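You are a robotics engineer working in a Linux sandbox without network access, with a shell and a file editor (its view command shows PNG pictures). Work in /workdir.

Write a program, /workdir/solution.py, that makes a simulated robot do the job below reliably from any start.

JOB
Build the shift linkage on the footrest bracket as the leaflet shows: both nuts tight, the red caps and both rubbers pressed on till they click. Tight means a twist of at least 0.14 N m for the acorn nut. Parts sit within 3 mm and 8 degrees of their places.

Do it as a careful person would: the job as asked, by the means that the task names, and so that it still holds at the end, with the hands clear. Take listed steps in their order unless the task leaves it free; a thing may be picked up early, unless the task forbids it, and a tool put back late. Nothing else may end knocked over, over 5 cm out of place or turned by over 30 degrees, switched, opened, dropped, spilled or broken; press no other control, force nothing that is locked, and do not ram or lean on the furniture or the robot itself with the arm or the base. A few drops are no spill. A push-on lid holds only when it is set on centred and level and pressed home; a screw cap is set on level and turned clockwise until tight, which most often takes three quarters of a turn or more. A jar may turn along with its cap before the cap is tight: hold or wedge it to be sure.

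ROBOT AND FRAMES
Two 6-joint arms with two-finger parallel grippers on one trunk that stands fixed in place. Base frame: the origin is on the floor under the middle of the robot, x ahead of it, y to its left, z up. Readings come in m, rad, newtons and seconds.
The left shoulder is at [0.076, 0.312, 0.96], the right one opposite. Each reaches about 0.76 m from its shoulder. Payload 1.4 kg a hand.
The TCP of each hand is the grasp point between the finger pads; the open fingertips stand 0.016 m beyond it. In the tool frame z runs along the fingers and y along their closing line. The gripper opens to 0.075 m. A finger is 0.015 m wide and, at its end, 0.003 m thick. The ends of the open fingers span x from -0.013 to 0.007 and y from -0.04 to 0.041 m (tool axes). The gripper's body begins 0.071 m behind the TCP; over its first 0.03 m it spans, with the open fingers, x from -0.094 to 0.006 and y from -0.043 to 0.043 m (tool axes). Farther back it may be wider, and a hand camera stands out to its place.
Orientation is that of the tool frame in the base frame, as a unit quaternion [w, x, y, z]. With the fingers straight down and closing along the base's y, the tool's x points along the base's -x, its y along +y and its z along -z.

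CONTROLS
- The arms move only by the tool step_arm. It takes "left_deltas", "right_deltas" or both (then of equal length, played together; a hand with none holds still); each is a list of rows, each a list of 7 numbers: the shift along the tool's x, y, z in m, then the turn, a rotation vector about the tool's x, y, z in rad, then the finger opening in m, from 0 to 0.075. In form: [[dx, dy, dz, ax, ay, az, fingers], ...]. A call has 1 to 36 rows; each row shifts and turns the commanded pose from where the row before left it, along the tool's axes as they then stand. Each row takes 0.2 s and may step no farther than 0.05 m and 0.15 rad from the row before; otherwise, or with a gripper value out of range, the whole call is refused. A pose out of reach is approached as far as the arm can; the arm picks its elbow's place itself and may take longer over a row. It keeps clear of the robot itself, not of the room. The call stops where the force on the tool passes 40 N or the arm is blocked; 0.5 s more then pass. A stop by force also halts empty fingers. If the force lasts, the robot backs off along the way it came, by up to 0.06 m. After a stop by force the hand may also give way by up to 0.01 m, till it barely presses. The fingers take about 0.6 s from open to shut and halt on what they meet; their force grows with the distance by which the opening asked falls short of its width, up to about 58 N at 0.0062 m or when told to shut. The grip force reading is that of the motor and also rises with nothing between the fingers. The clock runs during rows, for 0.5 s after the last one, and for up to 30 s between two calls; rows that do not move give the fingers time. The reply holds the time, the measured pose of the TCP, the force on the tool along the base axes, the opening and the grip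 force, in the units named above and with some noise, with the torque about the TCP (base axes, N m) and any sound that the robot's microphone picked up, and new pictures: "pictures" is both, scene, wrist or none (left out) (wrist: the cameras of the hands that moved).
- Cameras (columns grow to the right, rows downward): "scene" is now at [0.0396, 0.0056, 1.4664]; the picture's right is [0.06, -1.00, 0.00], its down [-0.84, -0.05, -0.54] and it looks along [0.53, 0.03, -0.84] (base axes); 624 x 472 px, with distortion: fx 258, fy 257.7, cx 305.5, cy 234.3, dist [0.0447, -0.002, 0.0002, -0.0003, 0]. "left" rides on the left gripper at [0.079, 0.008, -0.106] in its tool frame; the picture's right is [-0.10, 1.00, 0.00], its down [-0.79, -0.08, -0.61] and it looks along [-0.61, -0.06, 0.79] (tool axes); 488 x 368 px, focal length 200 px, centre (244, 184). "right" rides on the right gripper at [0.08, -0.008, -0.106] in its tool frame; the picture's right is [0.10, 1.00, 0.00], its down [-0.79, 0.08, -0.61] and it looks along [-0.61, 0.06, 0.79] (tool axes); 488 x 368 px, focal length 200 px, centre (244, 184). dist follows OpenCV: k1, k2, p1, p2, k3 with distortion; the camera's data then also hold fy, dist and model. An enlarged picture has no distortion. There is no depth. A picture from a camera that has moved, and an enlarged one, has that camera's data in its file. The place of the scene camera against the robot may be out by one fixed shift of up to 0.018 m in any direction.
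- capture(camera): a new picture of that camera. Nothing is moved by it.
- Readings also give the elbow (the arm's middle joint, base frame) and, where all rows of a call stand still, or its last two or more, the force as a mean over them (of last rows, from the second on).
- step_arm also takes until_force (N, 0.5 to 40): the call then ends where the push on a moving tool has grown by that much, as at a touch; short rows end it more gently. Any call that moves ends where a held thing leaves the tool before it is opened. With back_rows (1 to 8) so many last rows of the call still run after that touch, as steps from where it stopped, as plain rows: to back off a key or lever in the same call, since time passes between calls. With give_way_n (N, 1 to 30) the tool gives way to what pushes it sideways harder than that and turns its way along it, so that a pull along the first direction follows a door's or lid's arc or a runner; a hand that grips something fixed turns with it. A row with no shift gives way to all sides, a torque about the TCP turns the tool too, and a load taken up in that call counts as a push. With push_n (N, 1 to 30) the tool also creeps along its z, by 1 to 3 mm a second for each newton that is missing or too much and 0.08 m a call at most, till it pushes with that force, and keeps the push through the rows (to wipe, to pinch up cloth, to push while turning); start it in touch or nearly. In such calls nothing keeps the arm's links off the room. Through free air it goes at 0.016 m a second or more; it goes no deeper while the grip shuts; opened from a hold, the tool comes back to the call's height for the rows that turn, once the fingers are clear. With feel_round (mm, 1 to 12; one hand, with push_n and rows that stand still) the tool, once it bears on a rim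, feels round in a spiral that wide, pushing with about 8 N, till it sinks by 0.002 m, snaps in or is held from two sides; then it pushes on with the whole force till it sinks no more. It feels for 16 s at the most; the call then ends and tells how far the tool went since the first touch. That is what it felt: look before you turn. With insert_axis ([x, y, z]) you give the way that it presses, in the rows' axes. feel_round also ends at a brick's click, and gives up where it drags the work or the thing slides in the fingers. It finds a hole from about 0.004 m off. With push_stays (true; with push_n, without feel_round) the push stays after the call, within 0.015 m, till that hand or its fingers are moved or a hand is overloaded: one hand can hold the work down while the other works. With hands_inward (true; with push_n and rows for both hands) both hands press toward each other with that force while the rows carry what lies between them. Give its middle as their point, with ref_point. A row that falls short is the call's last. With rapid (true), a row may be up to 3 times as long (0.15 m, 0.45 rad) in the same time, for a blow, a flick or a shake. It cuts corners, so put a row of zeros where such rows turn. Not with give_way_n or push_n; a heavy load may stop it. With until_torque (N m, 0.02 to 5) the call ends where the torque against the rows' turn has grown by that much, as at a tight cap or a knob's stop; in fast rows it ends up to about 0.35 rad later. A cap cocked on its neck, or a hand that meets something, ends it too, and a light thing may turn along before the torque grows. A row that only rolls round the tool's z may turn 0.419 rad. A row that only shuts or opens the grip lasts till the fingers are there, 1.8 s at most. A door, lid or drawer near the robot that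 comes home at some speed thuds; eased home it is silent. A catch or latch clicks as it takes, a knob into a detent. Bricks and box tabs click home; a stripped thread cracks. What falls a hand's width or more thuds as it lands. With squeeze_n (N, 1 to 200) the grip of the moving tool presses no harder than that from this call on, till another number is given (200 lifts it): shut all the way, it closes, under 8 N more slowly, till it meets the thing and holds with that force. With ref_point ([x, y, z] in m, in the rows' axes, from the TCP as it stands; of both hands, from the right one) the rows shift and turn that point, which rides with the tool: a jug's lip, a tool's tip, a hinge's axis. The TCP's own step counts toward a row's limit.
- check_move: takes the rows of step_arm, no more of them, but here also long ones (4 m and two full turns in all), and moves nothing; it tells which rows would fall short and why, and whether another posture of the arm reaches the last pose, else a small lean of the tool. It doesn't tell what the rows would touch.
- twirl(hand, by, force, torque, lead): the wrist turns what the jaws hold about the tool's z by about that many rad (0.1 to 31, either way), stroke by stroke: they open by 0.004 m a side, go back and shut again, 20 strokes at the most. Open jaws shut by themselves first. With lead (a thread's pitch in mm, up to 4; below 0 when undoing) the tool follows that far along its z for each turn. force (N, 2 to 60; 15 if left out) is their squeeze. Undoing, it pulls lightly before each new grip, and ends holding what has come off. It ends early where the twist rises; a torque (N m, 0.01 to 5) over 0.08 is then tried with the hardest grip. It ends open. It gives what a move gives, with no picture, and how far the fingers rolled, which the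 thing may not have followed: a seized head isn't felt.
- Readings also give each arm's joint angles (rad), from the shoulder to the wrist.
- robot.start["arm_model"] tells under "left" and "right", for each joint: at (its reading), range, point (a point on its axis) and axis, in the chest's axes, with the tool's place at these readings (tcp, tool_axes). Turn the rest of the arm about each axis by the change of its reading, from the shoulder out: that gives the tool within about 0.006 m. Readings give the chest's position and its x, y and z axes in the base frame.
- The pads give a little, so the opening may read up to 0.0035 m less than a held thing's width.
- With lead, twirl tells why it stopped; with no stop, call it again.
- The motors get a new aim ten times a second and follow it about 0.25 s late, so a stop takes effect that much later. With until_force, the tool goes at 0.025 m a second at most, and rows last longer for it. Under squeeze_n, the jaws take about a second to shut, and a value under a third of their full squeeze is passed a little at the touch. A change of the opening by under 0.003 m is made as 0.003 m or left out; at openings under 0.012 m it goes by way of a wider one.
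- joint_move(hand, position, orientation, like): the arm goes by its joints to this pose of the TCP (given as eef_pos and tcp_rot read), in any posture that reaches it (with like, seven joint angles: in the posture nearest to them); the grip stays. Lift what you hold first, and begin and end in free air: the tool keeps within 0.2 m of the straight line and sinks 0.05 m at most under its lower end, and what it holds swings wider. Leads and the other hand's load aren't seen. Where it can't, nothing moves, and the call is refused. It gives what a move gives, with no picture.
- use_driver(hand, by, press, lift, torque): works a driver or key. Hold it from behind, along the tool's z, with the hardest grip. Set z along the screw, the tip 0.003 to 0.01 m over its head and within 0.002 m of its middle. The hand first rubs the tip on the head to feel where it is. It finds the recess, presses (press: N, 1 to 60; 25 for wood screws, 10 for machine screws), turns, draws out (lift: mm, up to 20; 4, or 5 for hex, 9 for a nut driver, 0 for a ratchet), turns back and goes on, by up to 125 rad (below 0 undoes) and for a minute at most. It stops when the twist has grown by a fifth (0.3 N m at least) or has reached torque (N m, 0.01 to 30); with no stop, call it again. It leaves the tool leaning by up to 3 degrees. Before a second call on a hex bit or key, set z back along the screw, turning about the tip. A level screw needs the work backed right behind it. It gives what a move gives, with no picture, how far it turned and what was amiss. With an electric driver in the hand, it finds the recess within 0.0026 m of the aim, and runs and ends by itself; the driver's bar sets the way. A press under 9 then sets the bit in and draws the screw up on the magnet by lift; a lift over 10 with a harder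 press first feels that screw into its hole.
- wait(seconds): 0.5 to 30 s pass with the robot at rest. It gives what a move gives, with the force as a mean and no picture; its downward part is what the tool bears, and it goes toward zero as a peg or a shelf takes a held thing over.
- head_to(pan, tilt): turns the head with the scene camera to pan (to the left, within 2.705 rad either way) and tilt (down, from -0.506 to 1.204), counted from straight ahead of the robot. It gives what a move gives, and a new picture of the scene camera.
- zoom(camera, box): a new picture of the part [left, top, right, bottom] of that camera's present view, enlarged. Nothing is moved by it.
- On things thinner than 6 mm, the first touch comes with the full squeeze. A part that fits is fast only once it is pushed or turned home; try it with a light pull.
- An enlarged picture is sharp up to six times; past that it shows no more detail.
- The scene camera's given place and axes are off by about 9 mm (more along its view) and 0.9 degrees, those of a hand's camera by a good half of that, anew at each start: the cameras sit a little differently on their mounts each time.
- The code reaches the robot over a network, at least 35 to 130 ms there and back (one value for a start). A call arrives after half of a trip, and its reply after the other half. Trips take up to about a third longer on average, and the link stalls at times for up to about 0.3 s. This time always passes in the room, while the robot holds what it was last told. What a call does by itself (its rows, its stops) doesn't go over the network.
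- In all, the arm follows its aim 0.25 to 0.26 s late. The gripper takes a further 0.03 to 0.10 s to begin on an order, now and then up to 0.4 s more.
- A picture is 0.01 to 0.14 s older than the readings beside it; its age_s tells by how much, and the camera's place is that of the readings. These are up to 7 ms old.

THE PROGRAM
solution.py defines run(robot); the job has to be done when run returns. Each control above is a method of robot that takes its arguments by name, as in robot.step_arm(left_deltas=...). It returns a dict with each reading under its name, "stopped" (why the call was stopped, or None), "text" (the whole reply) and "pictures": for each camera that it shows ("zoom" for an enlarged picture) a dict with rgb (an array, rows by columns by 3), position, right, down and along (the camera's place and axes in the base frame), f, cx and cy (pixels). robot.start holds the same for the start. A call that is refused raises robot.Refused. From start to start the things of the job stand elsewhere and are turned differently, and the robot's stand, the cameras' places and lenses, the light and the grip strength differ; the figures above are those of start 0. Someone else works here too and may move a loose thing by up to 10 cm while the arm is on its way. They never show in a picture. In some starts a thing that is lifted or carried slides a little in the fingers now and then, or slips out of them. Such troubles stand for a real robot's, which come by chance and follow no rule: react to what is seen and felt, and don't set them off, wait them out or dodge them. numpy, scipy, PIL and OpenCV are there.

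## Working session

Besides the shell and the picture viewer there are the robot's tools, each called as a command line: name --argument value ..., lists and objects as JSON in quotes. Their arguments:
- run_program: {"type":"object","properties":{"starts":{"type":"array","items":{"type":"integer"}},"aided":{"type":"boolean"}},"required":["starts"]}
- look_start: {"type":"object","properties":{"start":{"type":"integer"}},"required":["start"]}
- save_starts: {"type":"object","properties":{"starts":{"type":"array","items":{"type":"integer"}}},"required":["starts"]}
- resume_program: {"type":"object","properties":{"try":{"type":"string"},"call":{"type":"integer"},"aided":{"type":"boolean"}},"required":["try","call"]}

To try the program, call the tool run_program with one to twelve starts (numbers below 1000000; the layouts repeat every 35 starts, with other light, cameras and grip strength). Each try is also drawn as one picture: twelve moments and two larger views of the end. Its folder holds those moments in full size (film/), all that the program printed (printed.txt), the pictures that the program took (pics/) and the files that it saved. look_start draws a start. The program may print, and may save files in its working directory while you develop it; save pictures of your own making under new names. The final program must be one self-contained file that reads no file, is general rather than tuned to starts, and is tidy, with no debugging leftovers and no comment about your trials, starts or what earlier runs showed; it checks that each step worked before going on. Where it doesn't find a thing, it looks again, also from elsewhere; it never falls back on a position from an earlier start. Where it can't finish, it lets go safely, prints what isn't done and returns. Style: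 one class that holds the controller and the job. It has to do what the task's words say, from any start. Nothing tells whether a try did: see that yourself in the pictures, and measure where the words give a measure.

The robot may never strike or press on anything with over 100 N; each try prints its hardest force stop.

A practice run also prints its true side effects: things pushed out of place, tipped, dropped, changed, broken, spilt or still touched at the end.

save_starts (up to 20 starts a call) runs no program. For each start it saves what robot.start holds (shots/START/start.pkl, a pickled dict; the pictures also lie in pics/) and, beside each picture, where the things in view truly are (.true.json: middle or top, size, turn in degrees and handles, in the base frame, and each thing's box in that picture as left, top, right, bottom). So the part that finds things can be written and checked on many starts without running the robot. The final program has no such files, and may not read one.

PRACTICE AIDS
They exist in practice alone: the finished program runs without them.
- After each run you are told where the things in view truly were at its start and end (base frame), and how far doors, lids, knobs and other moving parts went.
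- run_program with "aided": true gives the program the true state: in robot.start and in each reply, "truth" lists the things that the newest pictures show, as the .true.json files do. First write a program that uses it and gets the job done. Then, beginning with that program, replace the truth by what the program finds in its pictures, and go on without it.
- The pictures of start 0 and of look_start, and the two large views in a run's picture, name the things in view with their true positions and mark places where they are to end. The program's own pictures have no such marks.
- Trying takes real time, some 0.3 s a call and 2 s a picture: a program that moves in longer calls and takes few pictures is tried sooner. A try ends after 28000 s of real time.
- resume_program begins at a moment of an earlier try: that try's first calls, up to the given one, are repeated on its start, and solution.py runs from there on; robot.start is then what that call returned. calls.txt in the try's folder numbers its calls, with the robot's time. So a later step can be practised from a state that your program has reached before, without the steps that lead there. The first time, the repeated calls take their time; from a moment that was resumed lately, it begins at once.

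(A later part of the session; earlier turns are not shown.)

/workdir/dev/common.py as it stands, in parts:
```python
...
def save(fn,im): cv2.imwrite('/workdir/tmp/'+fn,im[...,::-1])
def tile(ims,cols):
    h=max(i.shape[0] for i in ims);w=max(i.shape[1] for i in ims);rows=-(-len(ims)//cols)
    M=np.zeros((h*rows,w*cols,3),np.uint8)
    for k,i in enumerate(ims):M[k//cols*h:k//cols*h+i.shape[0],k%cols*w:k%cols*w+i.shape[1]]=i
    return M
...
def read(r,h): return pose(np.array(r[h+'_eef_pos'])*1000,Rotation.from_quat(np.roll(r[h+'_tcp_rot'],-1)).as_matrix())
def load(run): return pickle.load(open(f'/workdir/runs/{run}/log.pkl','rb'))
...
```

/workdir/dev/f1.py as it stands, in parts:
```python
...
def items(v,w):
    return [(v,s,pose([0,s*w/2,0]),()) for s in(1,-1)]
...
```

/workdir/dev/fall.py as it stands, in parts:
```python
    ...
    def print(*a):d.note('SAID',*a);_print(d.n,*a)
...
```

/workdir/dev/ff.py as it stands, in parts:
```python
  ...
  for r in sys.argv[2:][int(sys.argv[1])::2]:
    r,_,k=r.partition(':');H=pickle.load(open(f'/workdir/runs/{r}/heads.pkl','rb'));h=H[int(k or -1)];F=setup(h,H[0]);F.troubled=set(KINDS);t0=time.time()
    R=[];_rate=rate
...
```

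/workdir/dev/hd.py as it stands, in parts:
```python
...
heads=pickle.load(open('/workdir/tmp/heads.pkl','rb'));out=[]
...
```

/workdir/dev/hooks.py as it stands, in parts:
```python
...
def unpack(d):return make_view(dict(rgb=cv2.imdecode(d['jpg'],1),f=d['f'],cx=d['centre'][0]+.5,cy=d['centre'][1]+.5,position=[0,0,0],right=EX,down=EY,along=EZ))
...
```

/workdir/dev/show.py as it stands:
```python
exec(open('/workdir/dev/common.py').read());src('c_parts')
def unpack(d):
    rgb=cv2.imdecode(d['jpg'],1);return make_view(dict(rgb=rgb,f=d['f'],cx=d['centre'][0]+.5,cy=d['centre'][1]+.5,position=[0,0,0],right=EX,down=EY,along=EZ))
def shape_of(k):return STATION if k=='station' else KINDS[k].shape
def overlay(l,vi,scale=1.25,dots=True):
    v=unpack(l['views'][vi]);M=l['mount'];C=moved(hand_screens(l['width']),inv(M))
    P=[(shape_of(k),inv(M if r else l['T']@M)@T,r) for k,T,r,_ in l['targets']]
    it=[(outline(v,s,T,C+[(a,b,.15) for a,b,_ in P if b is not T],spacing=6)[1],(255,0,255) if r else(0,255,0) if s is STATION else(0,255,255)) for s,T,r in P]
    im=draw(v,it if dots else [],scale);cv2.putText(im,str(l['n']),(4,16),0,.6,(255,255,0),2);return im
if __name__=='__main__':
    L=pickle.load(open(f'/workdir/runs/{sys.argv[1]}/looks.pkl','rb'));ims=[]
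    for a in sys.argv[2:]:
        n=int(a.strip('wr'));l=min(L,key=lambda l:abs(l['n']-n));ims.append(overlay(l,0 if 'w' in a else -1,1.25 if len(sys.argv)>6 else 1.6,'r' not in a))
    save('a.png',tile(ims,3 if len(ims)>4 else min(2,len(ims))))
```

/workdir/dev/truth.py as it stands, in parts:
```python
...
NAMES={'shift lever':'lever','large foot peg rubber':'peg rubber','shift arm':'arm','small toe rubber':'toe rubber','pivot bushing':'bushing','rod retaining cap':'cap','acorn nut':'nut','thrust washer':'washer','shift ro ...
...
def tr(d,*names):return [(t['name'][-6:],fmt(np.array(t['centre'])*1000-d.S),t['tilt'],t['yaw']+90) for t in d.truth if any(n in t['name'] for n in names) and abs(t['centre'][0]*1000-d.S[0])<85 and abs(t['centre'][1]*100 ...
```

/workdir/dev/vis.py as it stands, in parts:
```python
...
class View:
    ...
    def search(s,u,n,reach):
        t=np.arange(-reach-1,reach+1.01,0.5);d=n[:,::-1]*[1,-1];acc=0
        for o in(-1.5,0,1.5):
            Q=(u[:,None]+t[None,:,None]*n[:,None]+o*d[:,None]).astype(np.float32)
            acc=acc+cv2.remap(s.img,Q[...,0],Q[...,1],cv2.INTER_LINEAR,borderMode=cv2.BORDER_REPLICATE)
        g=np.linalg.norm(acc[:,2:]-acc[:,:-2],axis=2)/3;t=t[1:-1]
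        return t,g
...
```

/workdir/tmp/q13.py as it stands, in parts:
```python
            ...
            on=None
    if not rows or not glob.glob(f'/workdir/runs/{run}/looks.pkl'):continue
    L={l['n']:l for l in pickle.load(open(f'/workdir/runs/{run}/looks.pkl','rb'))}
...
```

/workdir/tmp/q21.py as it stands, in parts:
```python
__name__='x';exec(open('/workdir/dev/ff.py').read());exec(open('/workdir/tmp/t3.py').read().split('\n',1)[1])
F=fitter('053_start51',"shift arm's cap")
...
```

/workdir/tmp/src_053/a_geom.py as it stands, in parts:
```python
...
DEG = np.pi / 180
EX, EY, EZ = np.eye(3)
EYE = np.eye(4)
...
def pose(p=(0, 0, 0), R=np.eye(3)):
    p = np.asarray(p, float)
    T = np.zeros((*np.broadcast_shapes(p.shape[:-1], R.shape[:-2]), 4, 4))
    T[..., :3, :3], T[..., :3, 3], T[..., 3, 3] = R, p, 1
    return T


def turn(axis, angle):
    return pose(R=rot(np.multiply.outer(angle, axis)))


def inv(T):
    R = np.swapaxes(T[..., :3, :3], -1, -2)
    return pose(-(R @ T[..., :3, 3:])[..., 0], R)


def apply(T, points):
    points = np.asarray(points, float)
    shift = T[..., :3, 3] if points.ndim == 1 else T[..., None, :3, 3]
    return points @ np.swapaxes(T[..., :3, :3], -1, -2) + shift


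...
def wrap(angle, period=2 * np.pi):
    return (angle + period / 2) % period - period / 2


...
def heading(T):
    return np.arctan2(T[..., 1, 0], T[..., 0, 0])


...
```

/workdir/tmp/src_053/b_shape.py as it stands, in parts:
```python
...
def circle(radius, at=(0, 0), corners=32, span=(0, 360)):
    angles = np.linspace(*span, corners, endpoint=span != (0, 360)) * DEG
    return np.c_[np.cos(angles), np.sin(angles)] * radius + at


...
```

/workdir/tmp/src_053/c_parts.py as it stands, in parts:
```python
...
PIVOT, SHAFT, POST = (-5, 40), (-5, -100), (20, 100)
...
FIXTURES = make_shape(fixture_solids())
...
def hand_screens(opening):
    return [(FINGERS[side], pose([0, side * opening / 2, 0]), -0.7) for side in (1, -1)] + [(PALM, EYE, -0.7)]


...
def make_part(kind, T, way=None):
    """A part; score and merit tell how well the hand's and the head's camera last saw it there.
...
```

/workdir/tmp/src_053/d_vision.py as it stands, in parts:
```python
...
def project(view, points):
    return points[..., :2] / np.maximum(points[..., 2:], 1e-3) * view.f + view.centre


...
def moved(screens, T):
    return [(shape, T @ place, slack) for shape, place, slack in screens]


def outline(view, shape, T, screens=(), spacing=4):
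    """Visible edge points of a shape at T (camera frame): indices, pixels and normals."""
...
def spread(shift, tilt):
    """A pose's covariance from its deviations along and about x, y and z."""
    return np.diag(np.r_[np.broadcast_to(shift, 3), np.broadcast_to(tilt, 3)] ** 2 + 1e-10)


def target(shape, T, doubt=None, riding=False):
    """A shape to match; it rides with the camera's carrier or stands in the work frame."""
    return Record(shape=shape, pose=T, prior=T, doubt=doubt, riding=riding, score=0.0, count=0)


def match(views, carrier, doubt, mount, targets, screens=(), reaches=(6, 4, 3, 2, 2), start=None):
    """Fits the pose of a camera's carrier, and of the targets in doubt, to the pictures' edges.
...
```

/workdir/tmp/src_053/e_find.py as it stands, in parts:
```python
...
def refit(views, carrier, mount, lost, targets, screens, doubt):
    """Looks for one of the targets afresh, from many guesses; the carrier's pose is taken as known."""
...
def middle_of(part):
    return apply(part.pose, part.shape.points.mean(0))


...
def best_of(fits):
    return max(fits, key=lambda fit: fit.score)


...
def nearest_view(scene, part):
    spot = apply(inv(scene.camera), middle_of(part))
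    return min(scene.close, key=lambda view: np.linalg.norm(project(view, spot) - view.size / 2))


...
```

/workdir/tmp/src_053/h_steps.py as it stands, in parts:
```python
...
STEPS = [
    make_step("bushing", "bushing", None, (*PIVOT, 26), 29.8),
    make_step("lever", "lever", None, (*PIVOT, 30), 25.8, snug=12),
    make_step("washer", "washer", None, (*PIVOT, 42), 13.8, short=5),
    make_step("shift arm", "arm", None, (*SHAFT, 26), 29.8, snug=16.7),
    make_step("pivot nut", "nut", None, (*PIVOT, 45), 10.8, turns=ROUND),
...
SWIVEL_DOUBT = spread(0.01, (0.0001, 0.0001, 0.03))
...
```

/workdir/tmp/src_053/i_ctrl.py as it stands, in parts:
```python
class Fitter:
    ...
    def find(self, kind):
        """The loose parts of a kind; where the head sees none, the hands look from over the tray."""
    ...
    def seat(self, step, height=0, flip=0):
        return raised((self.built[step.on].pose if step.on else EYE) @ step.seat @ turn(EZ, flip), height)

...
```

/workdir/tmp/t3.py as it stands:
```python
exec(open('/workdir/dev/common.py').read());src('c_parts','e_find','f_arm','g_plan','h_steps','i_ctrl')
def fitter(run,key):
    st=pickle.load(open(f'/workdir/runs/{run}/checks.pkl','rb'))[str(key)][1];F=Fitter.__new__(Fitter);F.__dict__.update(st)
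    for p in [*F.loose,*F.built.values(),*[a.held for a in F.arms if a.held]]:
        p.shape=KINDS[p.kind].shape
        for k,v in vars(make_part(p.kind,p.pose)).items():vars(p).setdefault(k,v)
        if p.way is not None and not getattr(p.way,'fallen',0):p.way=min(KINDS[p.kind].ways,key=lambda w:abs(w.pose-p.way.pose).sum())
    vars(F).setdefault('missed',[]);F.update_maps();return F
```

```bash
cd /workdir; cat src/d_vision.py | sed -n 60,153p; cat > tmp/q22.py <<'E'
__name__='x';exec(open('/workdir/dev/ff.py').read());exec(open('/workdir/tmp/t3.py').read().split('\n',1)[1])
import glob,re
R=[]
for f in sorted(glob.glob('/workdir/runs/05[0-3]_*/looks.pkl')):
    run=f.split('/')[-2];log=open(f.replace('looks.pkl','log.txt')).read()
    m=re.search(r'(\d+) BUILT shaft nut',log)
    if not m:continue
    n=int(m[1]);rest_=log[m.end():];sv=re.search(r'SURVEY.*shift arm (\S+)',rest_);tr=re.search(r'TRUTH.*arm\[[^]]*\]t\d+y(-?\d+)',rest_)
    cp=re.search(r"lv \S+/(\S+) held[^\n]*\n[^\n]*TAP",rest_[rest_.find("PLACE shift arm's cap"):]) if "PLACE shift arm's cap" in rest_ else None
    l=[l for l in pickle.load(open(f,'rb')) if l['n']<=n][-1];V=[unpack(v) for v in l['views']]
    tg=[target(shape_of(k),T,None,r) for k,T,r,_ in l['targets']];i=[k for k,*_ in l['targets']].index('arm')
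    tg[i]=target(tg[i].shape,tg[i].pose,SWIVEL_DOUBT);scr=hand_screens(l['width'])
    refit(V,l['T'],l['mount'],tg[i],tg,scr,spread(0,(0,0,0.04)))
    match(V,l['T'],spread(.5,.003),l['mount'],tg,scr,(3,2,2))
    print(run,'true',tr and tr[1],'head',sv[1],'wrist',round(heading(tg[i].pose)/DEG,1),round(tg[i].score,2),tg[i].count,'cap',cp and cp[1])
E
OMP_NUM_THREADS=1 python3 tmp/q22.py
```

```text
    """How strongly each pixel shows an edge, for twelve directions."""
    if shrink not in view.maps:
        tones = cv2.resize(view.tones, None, fx=1 / shrink, fy=1 / shrink, interpolation=cv2.INTER_AREA)
        gx, gy = (cv2.Sobel(tones, cv2.CV_32F, k, 1 - k, scale=1 / 8) for k in (1, 0))
        xx, xy, yy = (gx * gx).sum(2), (gx * gy).sum(2), (gy * gy).sum(2)
        power = xx + yy + 1e-6
        strength = np.sqrt(power) / (np.sqrt(power) + 5)
        maps = []
        for angle in np.arange(12) * np.pi / 6:
            response = strength * np.maximum(0, ((xx - yy) * np.cos(angle) + 2 * xy * np.sin(angle)) / power) ** 2
            maps.append(cv2.GaussianBlur(response, (0, 0), 1.1) - cv2.GaussianBlur(response, (0, 0), 7))
        view.maps[shrink] = np.array(maps, np.float32)
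    return view.maps[shrink]


def best_shift(view, pixels, normals, reach, shrink=1):
    """The shift in pixels, up to reach, that lays an outline best on the picture, and its merit."""
    maps, r = edge_maps(view, shrink), int(reach / shrink)
    bins = np.round(np.arctan2(normals[:, 1], normals[:, 0]) / np.pi * 12).astype(int) % 12
    total = np.zeros((2 * r + 1, 2 * r + 1), np.float32)
    for (x, y), k in zip((np.round((pixels + 0.5) / shrink - 0.5).astype(int) - r).tolist(), bins):
        patch = maps[k, max(y, 0):max(y + 2 * r + 1, 0), max(x, 0):max(x + 2 * r + 1, 0)]
        top, left = max(-y, 0), max(-x, 0)
        total[top:top + patch.shape[0], left:left + patch.shape[1]] += patch
    row, column = np.unravel_index(total.argmax(), total.shape)
    return np.array([column - r, row - r]) * shrink, float(total[row, column])


def spread(shift, tilt):
    """A pose's covariance from its deviations along and about x, y and z."""
    return np.diag(np.r_[np.broadcast_to(shift, 3), np.broadcast_to(tilt, 3)] ** 2 + 1e-10)


def target(shape, T, doubt=None, riding=False):
    """A shape to match; it rides with the camera's carrier or stands in the work frame."""
    return Record(shape=shape, pose=T, prior=T, doubt=doubt, riding=riding, score=0.0, count=0)


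def match(views, carrier, doubt, mount, targets, screens=(), reaches=(6, 4, 3, 2, 2), start=None):
    """Fits the pose of a camera's carrier, and of the targets in doubt, to the pictures' edges.

    Screens ride with the carrier and only cover things. Returns the carrier's pose and the
    information that the pictures hold about it; targets get their pose and score.
    """
    T = carrier if start is None else start
    loose = [t for t in targets if t.doubt is not None]
    slots = {id(t): slice(6 * k + 6, 6 * k + 12) for k, t in enumerate(loose)}
    priors = np.zeros((6 * len(loose) + 6,) * 2)
    for k, covariance in enumerate([doubt] + [t.doubt for t in loose]):
        priors[6 * k:6 * k + 6, 6 * k:6 * k + 6] = np.linalg.inv(covariance)

    def seen_from(t):
        return inv(mount if t.riding else T @ mount)

    for reach in reaches:
        found = []
        for t in targets:
            others = moved(screens, inv(mount))
            others += [(o.shape, seen_from(o) @ o.pose, 0.15) for o in targets if o is not t]
            for view in views:
                index, pixels, normals = outline(view, t.shape, seen_from(t) @ t.pose, others)
                if len(index):
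                    shift, weight = find_edges(view, pixels, normals, reach)
                    found.append((t, view, index, pixels + shift[:, None] * normals, normals, weight))
        for _ in range(3):
            H = priors.copy()
            b = priors @ np.concatenate([gap(T, carrier)] + [gap(t.pose, t.prior) for t in loose])
            for t in targets:
                t.score = t.count = 0
            for t, view, index, edges, normals, weight in found:
                V, points = seen_from(t), apply(t.pose, t.shape.points[index])
                P = apply(V, points)
                miss = ((edges - project(view, P)) * normals).sum(1)
                scale = view.f / P[:, 2]
                slope = np.c_[normals, -(normals * P[:, :2]).sum(1) / P[:, 2]] * scale[:, None] @ V[:3, :3]
                J = np.zeros((len(index), len(b)))
                if not t.riding:
                    J[:, :6] = -np.c_[slope, np.cross(points - T[:3, 3], slope)]
                if t.doubt is not None:
                    J[:, slots[id(t)]] = np.c_[slope, np.cross(points - t.pose[:3, 3], slope)]
                trust = weight / (1 + (miss / (0.3 * reach)) ** 2) ** 2 / (0.4 + 0.04 * scale ** 2)
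                H += J.T @ (J * trust[:, None])
                b += J.T @ (trust * miss)
                t.score += (weight * (abs(miss) < 0.8 + 0.1 * scale)).sum()
                t.count += len(index)
            step = np.linalg.solve(H, b)
            T = nudged(T, step[:6])
            for t in loose:
                t.pose = nudged(t.pose, step[slots[id(t)]])
    for t in targets:
        t.score /= max(t.count, 1)
    return T, np.linalg.inv(np.linalg.inv(H)[:6, :6]) - priors[:6, :6]


050_start12 true 2 head 2.9 wrist 2.6 0.58 337 cap None
050_start13 true -1 head -0.5 wrist -0.1 0.63 228 cap -0.3
050_start17 true 2 head 2.8 wrist 1.6 0.69 237 cap 2.5
050_start18 true -1 head 0.7 wrist 0.7 0.39 227 cap 0.1
050_start19 true -1 head 0.8 wrist 0.3 0.56 233 cap -0.9
050_start6 true 2 head 0.5 wrist 1.0 0.61 302 cap 1.7
050_start8 true 1 head 2.0 wrist 0.3 0.64 309 cap 1.3
052_start35 true 2 head 1.6 wrist 1.1 0.7 271 cap 3.8
052_start36 true 0 head 1.0 wrist 1.2 0.57 253 cap -0.3
052_start37 true -1 head -0.7 wrist -1.2 0.45 335 cap -1.3
052_start38 true 0 head 2.7 wrist 1.2 0.53 248 cap -0.3
052_start40 true -1 head -0.5 wrist -1.5 0.54 244 cap -1.3
052_start42 true 0 head 1.4 wrist 0.6 0.59 300 cap 0.1
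052_start44 true -2 head -0.9 wrist -2.8 0.61 276 cap -2.0
052_start45 true -1 head 0.6 wrist -0.4 0.7 228 cap None
052_start46 true 2 head -1.0 wrist 0.3 0.59 272 cap 1.1
053_start39 true 2 head 3.1 wrist 1.4 0.69 258 cap 1.9
053_start41 true 1 head 2.3 wrist 0.6 0.7 277 cap 2.0
053_start47 true 2 head 3.1 wrist 1.6 0.73 317 cap 3.0
053_start48 true 1 head 1.9 wrist 1.4 0.61 310 cap 0.8
053_start49 true -1 head 0.6 wrist 0.3 0.62 316 cap -0.6
053_start50 true -1 head 0.2 wrist -0.9 0.6 241 cap -2.0
053_start51 true 2 head 3.2 wrist 2.0 0.54 213 cap None
053_start52 true 0 head 0.7 wrist -0.4 0.55 297 cap 1.0
053_start54 true 0 head 0.6 wrist -0.0 0.68 212 cap 0.1
053_start81 true 2 head -3.3 wrist -0.7 0.57 295 cap None
```

```bash
cd /workdir; cat > tmp/q23.py <<'E'
__name__='x';exec(open('/workdir/dev/ff.py').read());exec(open('/workdir/tmp/t3.py').read().split('\n',1)[1])
import glob,re
R=[];ims=[]
for f in sorted(glob.glob('/workdir/runs/05[0-3]_*/heads.pkl')):
    run=f.split('/')[-2];log=open(f.replace('heads.pkl','log.txt')).read()
    m=re.search(r'(\d+) BUILT shaft nut',log)
    if not m:continue
    n=int(m[1]);h=[h for h in pickle.load(open(f,'rb')) if h['n']>n][0];V=[unpack(v) for v in h['views']]
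    tr=[t for t in h['things'] if NAMES.get(t['name'])=='arm'][0]['yaw']+90
    sc=Record(close=V[1:],camera=h['head']);built={k:make_part(*v) for k,v in h['built'].items()};part=built['shift arm'];back=inv(sc.camera)
    screens=moved([(FIXTURES,EYE,.15)]+[(p.shape,p.pose,.15) for p in built.values() if p is not part],back);row=[]
    for D in (SWIVEL_DOUBT,spread((1,1,.01),(1e-4,1e-4,.03))):
        fits=[target(part.shape,STEPS[3].seat@turn(EZ,a*DEG),D) for a in (-3,-1.5,0,1.5,3)]
        for fit in fits:match(sc.close,sc.camera,spread(0,0),EYE,[fit],screens,(4,3,2))
        b=best_of(fits);row+=[heading(b.pose)/DEG-tr,b.score]
    row+=list(b.pose[:2,3]-SHAFT);R.append(row);print(run,tr,np.round(row,2),np.round([heading(x.pose)/DEG for x in fits],1))
    if len(ims)<4:
        v=nearest_view(sc,part);u=project(v,apply(back,middle_of(part)));w=75;k=4
        im=cv2.resize(cv2.getRectSubPix(v.rgb,(2*w,2*w),tuple(map(float,u))),(2*w*k,)*2,interpolation=cv2.INTER_CUBIC)
        for q in outline(v,part.shape,back@STEPS[3].seat@turn(EZ,tr*DEG),screens)[1]:cv2.circle(im,tuple(((q-u+w)*k).round().astype(int)),1,(0,255,0),-1)
        ims.append(im)
print(np.mean(R,0).round(2),np.std(R,0).round(2));save('a.png',tile(ims,2))
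E
OMP_NUM_THREADS=1 python3 tmp/q23.py
```

```text
050_start12 2.0 [ 0.95  0.68  0.13  0.75 -0.3  -0.62] [-5.1 -1.7  0.5  2.1  2.1]
050_start13 -1.0 [ 0.63  0.64  0.33  0.7  -0.74 -0.14] [-2.1 -0.7 -0.6 -0.5  1.3]
050_start17 2.0 [ 0.94  0.68  0.12  0.75 -0.36 -0.63] [-3.8 -2.3 -0.6  2.1  2.1]
050_start18 -1.0 [ 1.69  0.53  0.44  0.71 -0.66 -0.95] [-4.5 -1.1 -0.6 -0.6 -0.4]
050_start19 -1.0 [ 1.77  0.68  0.79  0.76 -0.24 -0.71] [-4.3 -1.  -0.2 -0.2 -0.2]
050_start6 2.0 [ 0.84  0.68  0.01  0.74 -0.27 -0.65] [-3.7 -2.  -0.6  2.   2. ]
050_start8 1.0 [ 0.98  0.65 -0.08  0.75  0.   -0.83] [-5.2 -2.4  0.9  0.9  0.9]
052_start35 2.0 [ 0.75  0.71  0.41  0.72 -0.2  -0.3 ] [-3.7 -1.2 -0.4  2.4  2.4]
052_start36 0.0 [ 0.98  0.62  0.16  0.69 -0.45 -0.63] [-3.6 -0.8  0.2  0.3  0.6]
052_start37 -1.0 [ 0.37  0.63  0.28  0.7  -0.23 -0.02] [-0.8 -0.7 -0.7 -0.7  2.7]
052_start38 0.0 [ 0.88  0.64 -0.25  0.73 -0.31 -0.81] [-3.3 -0.2 -0.2 -0.2 -0.2]
052_start40 -1.0 [ 0.52  0.69  0.39  0.71 -0.49 -0.21] [-1.2 -0.6 -0.6 -0.5  2.3]
052_start42 0.0 [ 1.49  0.57  0.76  0.68 -0.34 -0.49] [-2.8 -0.1  0.6  0.7  0.8]
052_start44 -2.0 [ 1.13  0.69  0.46  0.69 -0.12 -0.35] [-1.5 -1.3 -1.3 -1.2  2. ]
052_start45 -1.0 [ 1.57  0.61  0.41  0.73 -0.62 -0.88] [-4.  -0.8 -0.6 -0.6 -0.5]
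052_start46 2.0 [ 0.22  0.72  0.2   0.71 -0.25 -0.06] [-3.4 -1.6  2.   2.2  2.2]
053_start39 2.0 [ 1.08  0.71  0.18  0.74 -0.22 -0.73] [-4.7 -1.7 -0.2  2.2  2.2]
053_start41 1.0 [ 1.28  0.68  0.42  0.72 -0.13 -0.68] [-4.4 -1.4  0.3  1.4  1.4]
053_start47 2.0 [ 1.14  0.72  0.38  0.78 -0.45 -0.58] [-4.7 -1.8  1.   2.3  2.4]
053_start48 1.0 [ 0.88  0.61  0.27  0.64 -0.49 -0.45] [-4.7 -1.3  1.2  1.3  1.3]
053_start49 -1.0 [ 1.63  0.6   0.6   0.7  -0.32 -0.84] [-3.5 -0.6 -0.4 -0.4 -0.4]
053_start50 -1.0 [ 1.18  0.67 -0.01  0.77 -0.58 -0.76] [-4.6 -1.  -1.  -1.   0.8]
053_start51 2.0 [ 1.22  0.67  0.78  0.68 -0.14 -0.36] [-3.7 -1.2  0.   2.8  2.8]
053_start52 0.0 [ 0.76  0.7   0.27  0.72 -0.46 -0.34] [-2.6 -0.6  0.3  0.3  1.8]
053_start54 0.0 [ 0.68  0.64  0.26  0.65  0.22 -0.37] [-3.6 -0.6  0.3  0.3  0.9]
053_start81 2.0 [ 0.14  0.67 -0.2   0.68 -0.2  -0.3 ] [-3.7 -1.7  1.3  1.8  1.8]
[ 0.99  0.66  0.29  0.72 -0.32 -0.53] [0.42 0.05 0.27 0.03 0.21 0.26]
```

View /workdir/tmp/a.png

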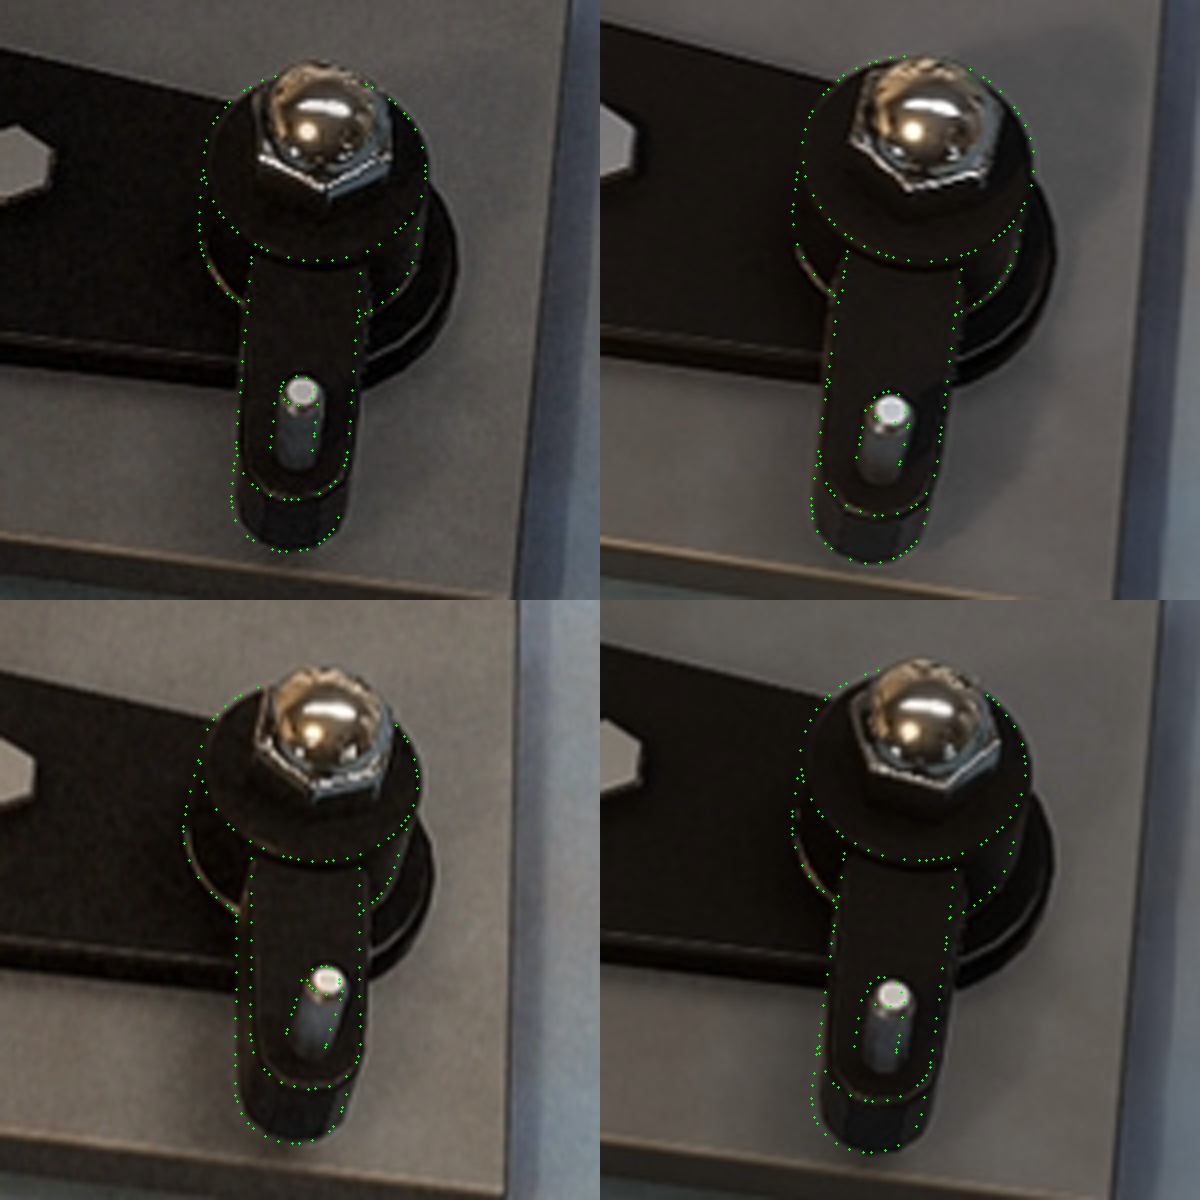

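```bash
cd /workdir; cat > tmp/q24.py <<'E'
__name__='x';exec(open('/workdir/dev/ff.py').read())
import re,glob
R=[]
for f in sorted(glob.glob('/workdir/runs/05[023]_*/log.txt')):
    run=f.split('/')[-2];on=None
    if not glob.glob(f'/workdir/runs/{run}/looks.pkl'):continue
    L={l['n']:l for l in pickle.load(open(f'/workdir/runs/{run}/looks.pkl','rb'))}
    for l in open(f):
        if 'PLACE rod' in l:on=[];taps='';land=[]
        elif on is not None and not taps and (m:=re.search(r'^ *(\d+) .*held (\S+) slid \[(.*?)\] at \[(.*?)\] tilt \[(.*?)\] yaw (\S+) TRUE \[(.*?)\] t(\S+) y(\S+)',l)):on.append(m)
        elif on is not None and (m:=re.search(r'TAP (\d+) (\w+) (.*)',l)):taps+=m[2][0];land.append(m[3])
        elif on is not None and re.search('BUILT|SAID',l):
            if len(on)>2:
                g=lambda k:np.array([m[k].split() for m in on[1:]],float).mean(0)
                k=L[int(on[1][1])];P=[t for t in k['targets'] if t[2]][0][1];ends=apply(P,[[0,70,4],[0,-70,4]]);near=ends[ends[:,0].argmax()]
                dy=(wrap((g(9)-g(6))*DEG,np.pi)/DEG)[0];e=g(7)-g(4)-[0,0,4];s=g(3);R.append([s[1],s[5],e[0],dy,e[0]+70*dy*DEG,e[0]-70*dy*DEG,e[1],e[2]])
                print(run,'eye',near[0].round(),'slid y,yaw',s[[1,5]].round(1),'err',e.round(1),'yaw',dy.round(1),'far',R[-1][4].round(1),'near',R[-1][5].round(1),taps,land[1:2],'' if 'BUILT' in l else 'X')
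            on=None
R=np.array(R);print(R.mean(0).round(2),R.std(0).round(2));print(np.corrcoef(R.T).round(2)[:2])
E
OMP_NUM_THREADS=1 python3 tmp/q24.py
```

```text
050_start12 eye 69.0 slid y,yaw [ 0.8 -0.7] err [-0.9  0.8  0.3] yaw -0.9 far -2.0 near 0.2 TT ['[1.7 0.1 -4.4]'] 
050_start13 eye 70.0 slid y,yaw [ 0.6 -0.6] err [-0.6  0.6 -0.5] yaw -1.0 far -1.8 near 0.6 TT ['[1.2 0.5 -3.5]'] 
050_start17 eye 88.0 slid y,yaw [-0.5 -0.1] err [-0.1  0.5  0.2] yaw 1.1 far 1.3 near -1.4 TT ['[-1.6 1.2 -6.2]'] 
050_start18 eye 68.0 slid y,yaw [-0.8  0.4] err [0.7 0.6 0.2] yaw 0.2 far 1.0 near 0.4 TT ['[-0.7 0.8 -3.1]'] 
050_start19 eye 85.0 slid y,yaw [-0.7  0.8] err [ 1.1  0.5 -1.1] yaw 0.9 far 2.3 near -0.0 TT ['[-4.5 0.7 -5.2]'] 
050_start6 eye 88.0 slid y,yaw [-0.6 -0.2] err [ 0.2 -0.4  0.1] yaw 0.8 far 1.2 near -0.8 TT ['[-1.9 0.7 -5.9]'] 
050_start8 eye 87.0 slid y,yaw [ 0.5 -0.5] err [-0.   0.  -1.1] yaw -0.9 far -1.2 near 1.1 TT ['[0.6 0.6 -3.3]'] 
052_start35 eye 88.0 slid y,yaw [-0.5 -0.3] err [ 0.3  0.  -0.8] yaw 1.0 far 1.5 near -0.9 TT ['[-1.4 0.2 -3.7]'] 
052_start36 eye 70.0 slid y,yaw [ 0.4 -0.4] err [-0.5  0.7 -0.6] yaw -0.1 far -0.6 near -0.4 TT ['[0.1 0.8 -3.4]'] 
052_start37 eye 68.0 slid y,yaw [ 0.8 -0.7] err [-0.5  0.2 -1.5] yaw -1.0 far -1.6 near 0.7 TT ['[1.0 0.5 -5.1]'] 
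052_start38 eye 70.0 slid y,yaw [ 0.7 -0.6] err [-0.5  0.8 -1.1] yaw -0.9 far -1.6 near 0.6 TT ['[-0.1 0.5 -4.2]'] 
052_start40 eye 69.0 slid y,yaw [ 0.3 -0.3] err [-0.5  0.4  1.2] yaw -0.4 far -1.0 near 0.1 TT ['[1.1 0.7 -3.7]'] 
052_start42 eye 69.0 slid y,yaw [0.5 0. ] err [ 0.1  0.7 -2.1] yaw -0.3 far -0.2 near 0.5 TT ['[0.0 0.3 -5.5]'] 
052_start44 eye 87.0 slid y,yaw [ 0.7 -0.3] err [-1.3  0.3  0.9] yaw -1.2 far -2.7 near 0.1 TT ['[1.9 0.4 -3.1]'] 
052_start45 eye 68.0 slid y,yaw [ 0.5 -0.5] err [-1.   0.1 -0.3] yaw -0.9 far -2.0 near 0.1 TT ['[1.5 0.7 -4.5]'] 
052_start46 eye 70.0 slid y,yaw [ 0.2 -0.3] err [-0.2  0.3  0.8] yaw -0.2 far -0.5 near 0.1 TT ['[0.4 -1.8 -6.5]'] 
053_start39 eye 87.0 slid y,yaw [ 0.1 -0.3] err [-0.8  1.   0. ] yaw 0.8 far 0.1 near -1.8 TT ['[0.1 0.7 -3.9]'] X
053_start39 eye 106.0 slid y,yaw [ 0.  -0.4] err [-1.7 -2.7  1.2] yaw 2.5 far 1.4 near -4.8 TFT ['[0.8 -0.6 4.5]'] 
053_start41 eye 85.0 slid y,yaw [-0.5  0.6] err [ 1.3 -1.  -1.3] yaw 0.7 far 2.1 near 0.4 TFT ['[1.6 -0.5 1.4]'] X
053_start41 eye 91.0 slid y,yaw [0.6 0.1] err [-0.5  0.6 -0. ] yaw -0.1 far -0.7 near -0.4 TT ['[1.0 0.2 -5.2]'] 
053_start47 eye 69.0 slid y,yaw [ 0.8 -0.7] err [-0.6 -0.  -0.4] yaw -0.9 far -1.8 near 0.5 TT ['[0.7 0.5 -3.1]'] 
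053_start48 eye 71.0 slid y,yaw [ 0.3 -0.4] err [-0.3  0.5 -1. ] yaw -0.1 far -0.5 near -0.1 TT ['[-0.2 0.2 -3.3]'] 
053_start49 eye 70.0 slid y,yaw [ 0.7 -0.7] err [-0.3  0.5 -1. ] yaw -0.2 far -0.6 near -0.1 TT ['[0.5 0.9 -3.4]'] 
053_start50 eye 88.0 slid y,yaw [-0.5  0.4] err [0.  0.5 0.3] yaw 0.9 far 1.2 near -1.1 TT ['[-1.6 1.1 -3.4]'] 
053_start51 eye 69.0 slid y,yaw [ 0.7 -0.6] err [-0.4  0.1 -1.4] yaw -0.4 far -0.8 near 0.1 TT ['[1.2 0.3 -3.2]'] 
053_start52 eye 86.0 slid y,yaw [ 0.3 -0.9] err [0.7 0.7 0.3] yaw 0.0 far 0.7 near 0.7 TT ['[0.3 0.8 -4.0]'] 
053_start54 eye 87.0 slid y,yaw [-0.3 -0.2] err [-1.2  1.5  1.3] yaw 1.1 far 0.2 near -2.5 TT ['[0.9 0.7 -10.3]'] 
053_start81 eye 69.0 slid y,yaw [ 0.4 -0.2] err [-0.5  0.2 -1. ] yaw -0.4 far -1.0 near -0.0 TFT ['[0.4 -0.1 2.8]'] X
053_start81 eye 87.0 slid y,yaw [ 0.4 -0.4] err [-1.6  0.6  0.3] yaw 2.2 far 1.1 near -4.3 TFFFFFFF ['[1.4 1.0 1.9]'] X
053_start81 eye 69.0 slid y,yaw [ 0.  -0.1] err [-2.3  0.2 -1.8] yaw -0.3 far -2.6 near -1.9 FTFFFT ['[5.1 -0.2 -6.4]'] X
[ 0.19 -0.27 -0.39  0.07 -0.31 -0.47  0.29 -0.33] [0.5  0.4  0.78 0.94 1.39 1.38 0.71 0.92]
[[ 1.   -0.73 -0.45 -0.65 -0.79  0.28  0.14 -0.18]
 [-0.73  1.    0.42  0.39  0.56 -0.08 -0.05 -0.08]]
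```

```bash
cd /workdir; grep -n "PLACE rod\|BUILT rod\|SAID" runs/053_start39/log.txt | cut -c1-120; a=$(grep "BUILT rod" runs/053_start39/log.txt | awk '{print $1}'); python3 dev/lk.py 053_start39 $((a-75)) $((a+12)) s | cut -c1-200;  grep " look" runs/053_start39/log.txt | awk -v a=$a '$1>a-60 && $1<=a' | sed -E 's/^ *([0-9]+).*built (.*) lv ([^ ]*).*/\1 \2 \3/' | tr '\n' ';'
```

```text
812:1011 PLACE rod
877:1097 SAID rod: an eye of the rod has missed its pin
969:1222 PLACE rod
1069:1355 BUILT rod 0.45 [4.1 0.1 -0.0 -0.0 -0.0 -2.5] True
1524:1970 SAID The shift linkage is built.
1282 dz -6 F 1 -2 5 w5.8/44 sc0.70 h0.72 [-48.8 -33.4 57.1] t[-0.4 4.3] y-0.3 sl[2.8 -0.1 2.0 0.2 -4.2 -0.5] T [-51 -36 63] t1 y2
1282 TAP 4 False [0.8 -0.6 4.5]
1286 dz 46,3 F 1 -2 -2 w5.8/45 sc0.72 h0.73 [-53.8 -35.7 55.6] t[0.8 5.2] y-0.1 sl[2.6 0.2 1.4 0.2 -4.0 -0.7] T [-58 -35 64] t2 y2
1294 dz -0,0,-1,-1,-1,-0 F 0 0 -1 w5.8/44 sc0.71 h0.79 [-49.9 -33.0 57.1] t[0.1 3.1] y0.7 sl[2.4 0.4 0.8 0.2 -2.6 -0.7] T [-54 -32 65] t2 y2
1300 dz -0,0,1,1 F 0 1 0 w5.8/44 sc0.71 h0.79 [-51.0 -31.6 55.0] t[0.4 3.7] y-0.2 sl[2.4 0.3 0.9 0.2 -2.7 -0.7] T [-55 -31 63] t2 y1
1303 dz 1 F -0 -0 0 w5.8/44 sc0.73 h0.79 [-50.4 -32.2 55.3] t[0.1 4.0] y-0.3 sl[2.4 0.3 1.0 0.2 -2.8 -0.7] T [-54 -31 64] t2 y1
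1306 dz -2 F -1 1 1 w5.8/44 sc0.73 h0.79 [-48.1 -30.8 58.2] t[-0.2 3.3] y0.2 sl[2.4 0.3 1.1 0.2 -3.0 -0.7] T [-52 -30 67] t1 y2
1309 dz -7 F 1 -0 1 w5.8/44 sc0.71 h0.80 [-51.5 -30.2 54.7] t[0.4 2.9] y-0.0 sl[2.3 0.3 0.9 0.2 -2.7 -0.7] T [-55 -29 63] t2 y2
1312 dz -2 F -1 1 -1 w5.8/45 sc0.73 h0.80 [-50.3 -32.1 54.8] t[0.3 2.5] y0.0 sl[2.3 0.3 0.9 0.2 -2.7 -0.7] T [-54 -31 63] t2 y2
1315 dz -7 F 0 -1 0 w5.8/44 sc0.71 h0.79 [-49.7 -31.8 54.1] t[0.1 2.2] y0.3 sl[2.3 0.3 0.9 0.2 -2.7 -0.7] T [-53 -31 62] t2 y2
1318 dz -7 F 1 0 1 w5.8/44 sc0.72 h0.80 [-49.7 -31.9 54.1] t[0 2.0] y0.3 sl[2.3 0.2 0.8 0.2 -2.6 -0.7] T [-53 -31 62] t2 y2
1321 dz -7 F 1 -1 1 w5.8/45 sc0.71 h0.80 [-49.2 -32.1 53.4] t[-0.1 2.0] y0.5 sl[2.3 0.3 0.8 0.2 -2.5 -0.7] T [-53 -31 62] t2 y2
1324 dz -7 F 2 -2 1 w5.8/44 sc0.72 h0.79 [-48.8 -32.0 52.7] t[-0.1 1.8] y0.2 sl[2.3 0.3 0.9 0.2 -2.6 -0.7] T [-53 -31 61] t2 y2
1327 dz -6 F 4 -2 2 w5.8/44 sc0.70 h0.79 [-48.6 -32.0 52.1] t[-0.4 1.3] y0.1 sl[2.3 0.3 0.8 0.2 -2.5 -0.7] T [-53 -31 60] t2 y2
1327 TAP 7 True [1.4 0.6 -4.1]
1330 dz -4 F 2 -1 2 w5.8/45 sc0.69 h0.80 [-48.2 -32.1 50.2] t[-0.4 1.0] y-0.5 sl[2.3 0.3 1.2 0.2 -3.1 -0.7] T [-53 -31 59] t3 y2
1333 dz -4 F 3 -2 4 w5.8/44 sc0.70 h0.76 [-47.9 -32.0 47.4] t[-0.6 0.1] y-0.9 sl[2.3 0.3 1.4 0.2 -3.5 -0.7] T [-53 -31 57] t5 y2
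1336 dz -4 F 2 0 5 w5.8/45 sc0.70 h0.73 [-47.8 -32.2 45.3] t[-0.8 -0.1] y-1.2 sl[2.3 0.4 1.8 0.2 -4.0 -0.7] T [-53 -32 55] t6 y2
1339 dz -11 F 4 -1 3 w5.8/45 sc0.68 h0.72 [-47.9 -32.2 44.9] t[-0.4 -0.4] y-1.1 sl[2.3 0.4 1.8 0.2 -4.1 -0.7] T [-53 -32 55] t7 y2
1342 dz -11 F 2 -2 7 w5.8/44 sc0.66 h0.70 [-48.7 -32.4 44.0] t[-0.1 0.1] y-0.8 sl[2.3 0.4 2.0 0.2 -4.3 -0.7] T [-54 -32 55] t7 y3
1345 dz -11 F 3 -1 9 w5.8/45 sc0.57 h0.62 [-49.7 -32.4 43.8] t[0.1 0.3] y-0.2 sl[2.3 0.4 2.0 0.2 -4.4 -0.7] T [-57 -32 52] t5 y6
1348 dz -11 F 1 2 10 w5.8/44 sc0.70 h0.33 [-56.1 -31.6 41.4] t[1.2 -0.6] y6.0 sl[2.3 0.4 -1.2 0.2 0.6 -0.7] T [-59 -32 49] t4 y7
1350 dz  F 1 2 10 w5.8/44 sc0.69 h0.66 [-57.2 -31.4 42.4] t[1.4 -2.5] y7.6 sl[2.2 0.2 -2.8 0.2 3.1 -0.7] T [-59 -32 49] t4 y7
1355 dz 83,0,31 F 1 0 -2 w15.7/0 sc0.65 tcp[-88.6 -71.5 91.0] aim 4.0 built 0.00 0.00 0.00 0.58 0.00 0.40 0.45 lv -6.3/3.3
1355 BUILT rod 0.45 [4.1 0.1 -0.0 -0.0 -0.0 -2.5] True
1355 STEP lever's cap cpu 262 sim 1574
1364 SURVEY cap 1.81 cap 1.38 peg 1.54 t0.34 toe 1.72 t0.33 lever 4.4 shift arm 2.9
1364 TRUTH lev[11.0 31.0 54.0]t1y4 was[-5.0 40.0 43.0]t0 arm[-24.0 -100.0 42.0]t0y2 rod[-60.0 -33.0 35.0]t10 nut[-5.0 40.0 54.0]t0 nut[-5.0 -100.0 54.0]t0
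1364 PICK cap left cost 0.82 direct from [185.0 249.0 -4.1] z [7.1 0.0 -7.1] x [-7.1 0.0 -7.1] place z [7.1 0.5 -7.1] x [-7.1 -0.5 -7.1] open 29.9
1367 dz 161,20 F -1 -0 0 w29.8/0 sc0.73 tcp[178.0 256.4 66.6] aim 0.0 built 0.00 0.00 0.00 0.00 0.00 0.00 0.00 lv 4.4/2.9 cap 0.84 at [184.7 247.7 -3.9] -0.0
1300 0.00 0.00 0.00 0.62 0.00 0.46 4.3/3.3;1303 0.00 0.00 0.00 0.54 0.00 0.34 4.3/3.3;1306 0.00 0.00 0.00 0.52 0.00 0.37 4.3/3.3;1309 0.00 0.00 0.00 0.59 0.00 0.45 4.3/3.3;1312 0.00 0.00 0.00 0.58 0.00 0.40 4.3/3.3;1315 0.00 0.00 0.00 0.63 0.00 0.50 4.3/3.3;1318 0.00 0.00 0.00 0.62 0.00 0.44 4.3/3.3;1321 0.00 0.00 0.00 0.55 0.00 0.53 4.3/3.3;1324 0.00 0.00 0.00 0.58 0.00 0.52 4.3/3.3;1327 0.00 0.00 0.00 0.60 0.00 0.45 4.3/3.3;1330 0.00 0.00 0.00 0.66 0.00 0.40 4.3/3.3;1333 0.00 0.00 0.00 0.69 0.00 0.41 4.3/3.3;1336 0.00 0.00 0.00 0.74 0.00 0.38 4.3/3.3;1339 0.00 0.00 0.00 0.70 0.00 0.38 4.3/3.3;1342 0.00 0.00 0.00 0.73 0.00 0.47 4.3/3.3;1345 0.00 0.00 0.00 0.53 0.00 0.49 4.3/3.3;1348 0.00 0.00 0.00 0.72 0.00 0.48 4.3/3.3;1350 0.00 0.17 0.00 0.68 0.00 0.42 -6.3/3.3;1355 0.00 0.00 0.00 0.58 0.00 0.40 0.45 -6.3/3.3;
```

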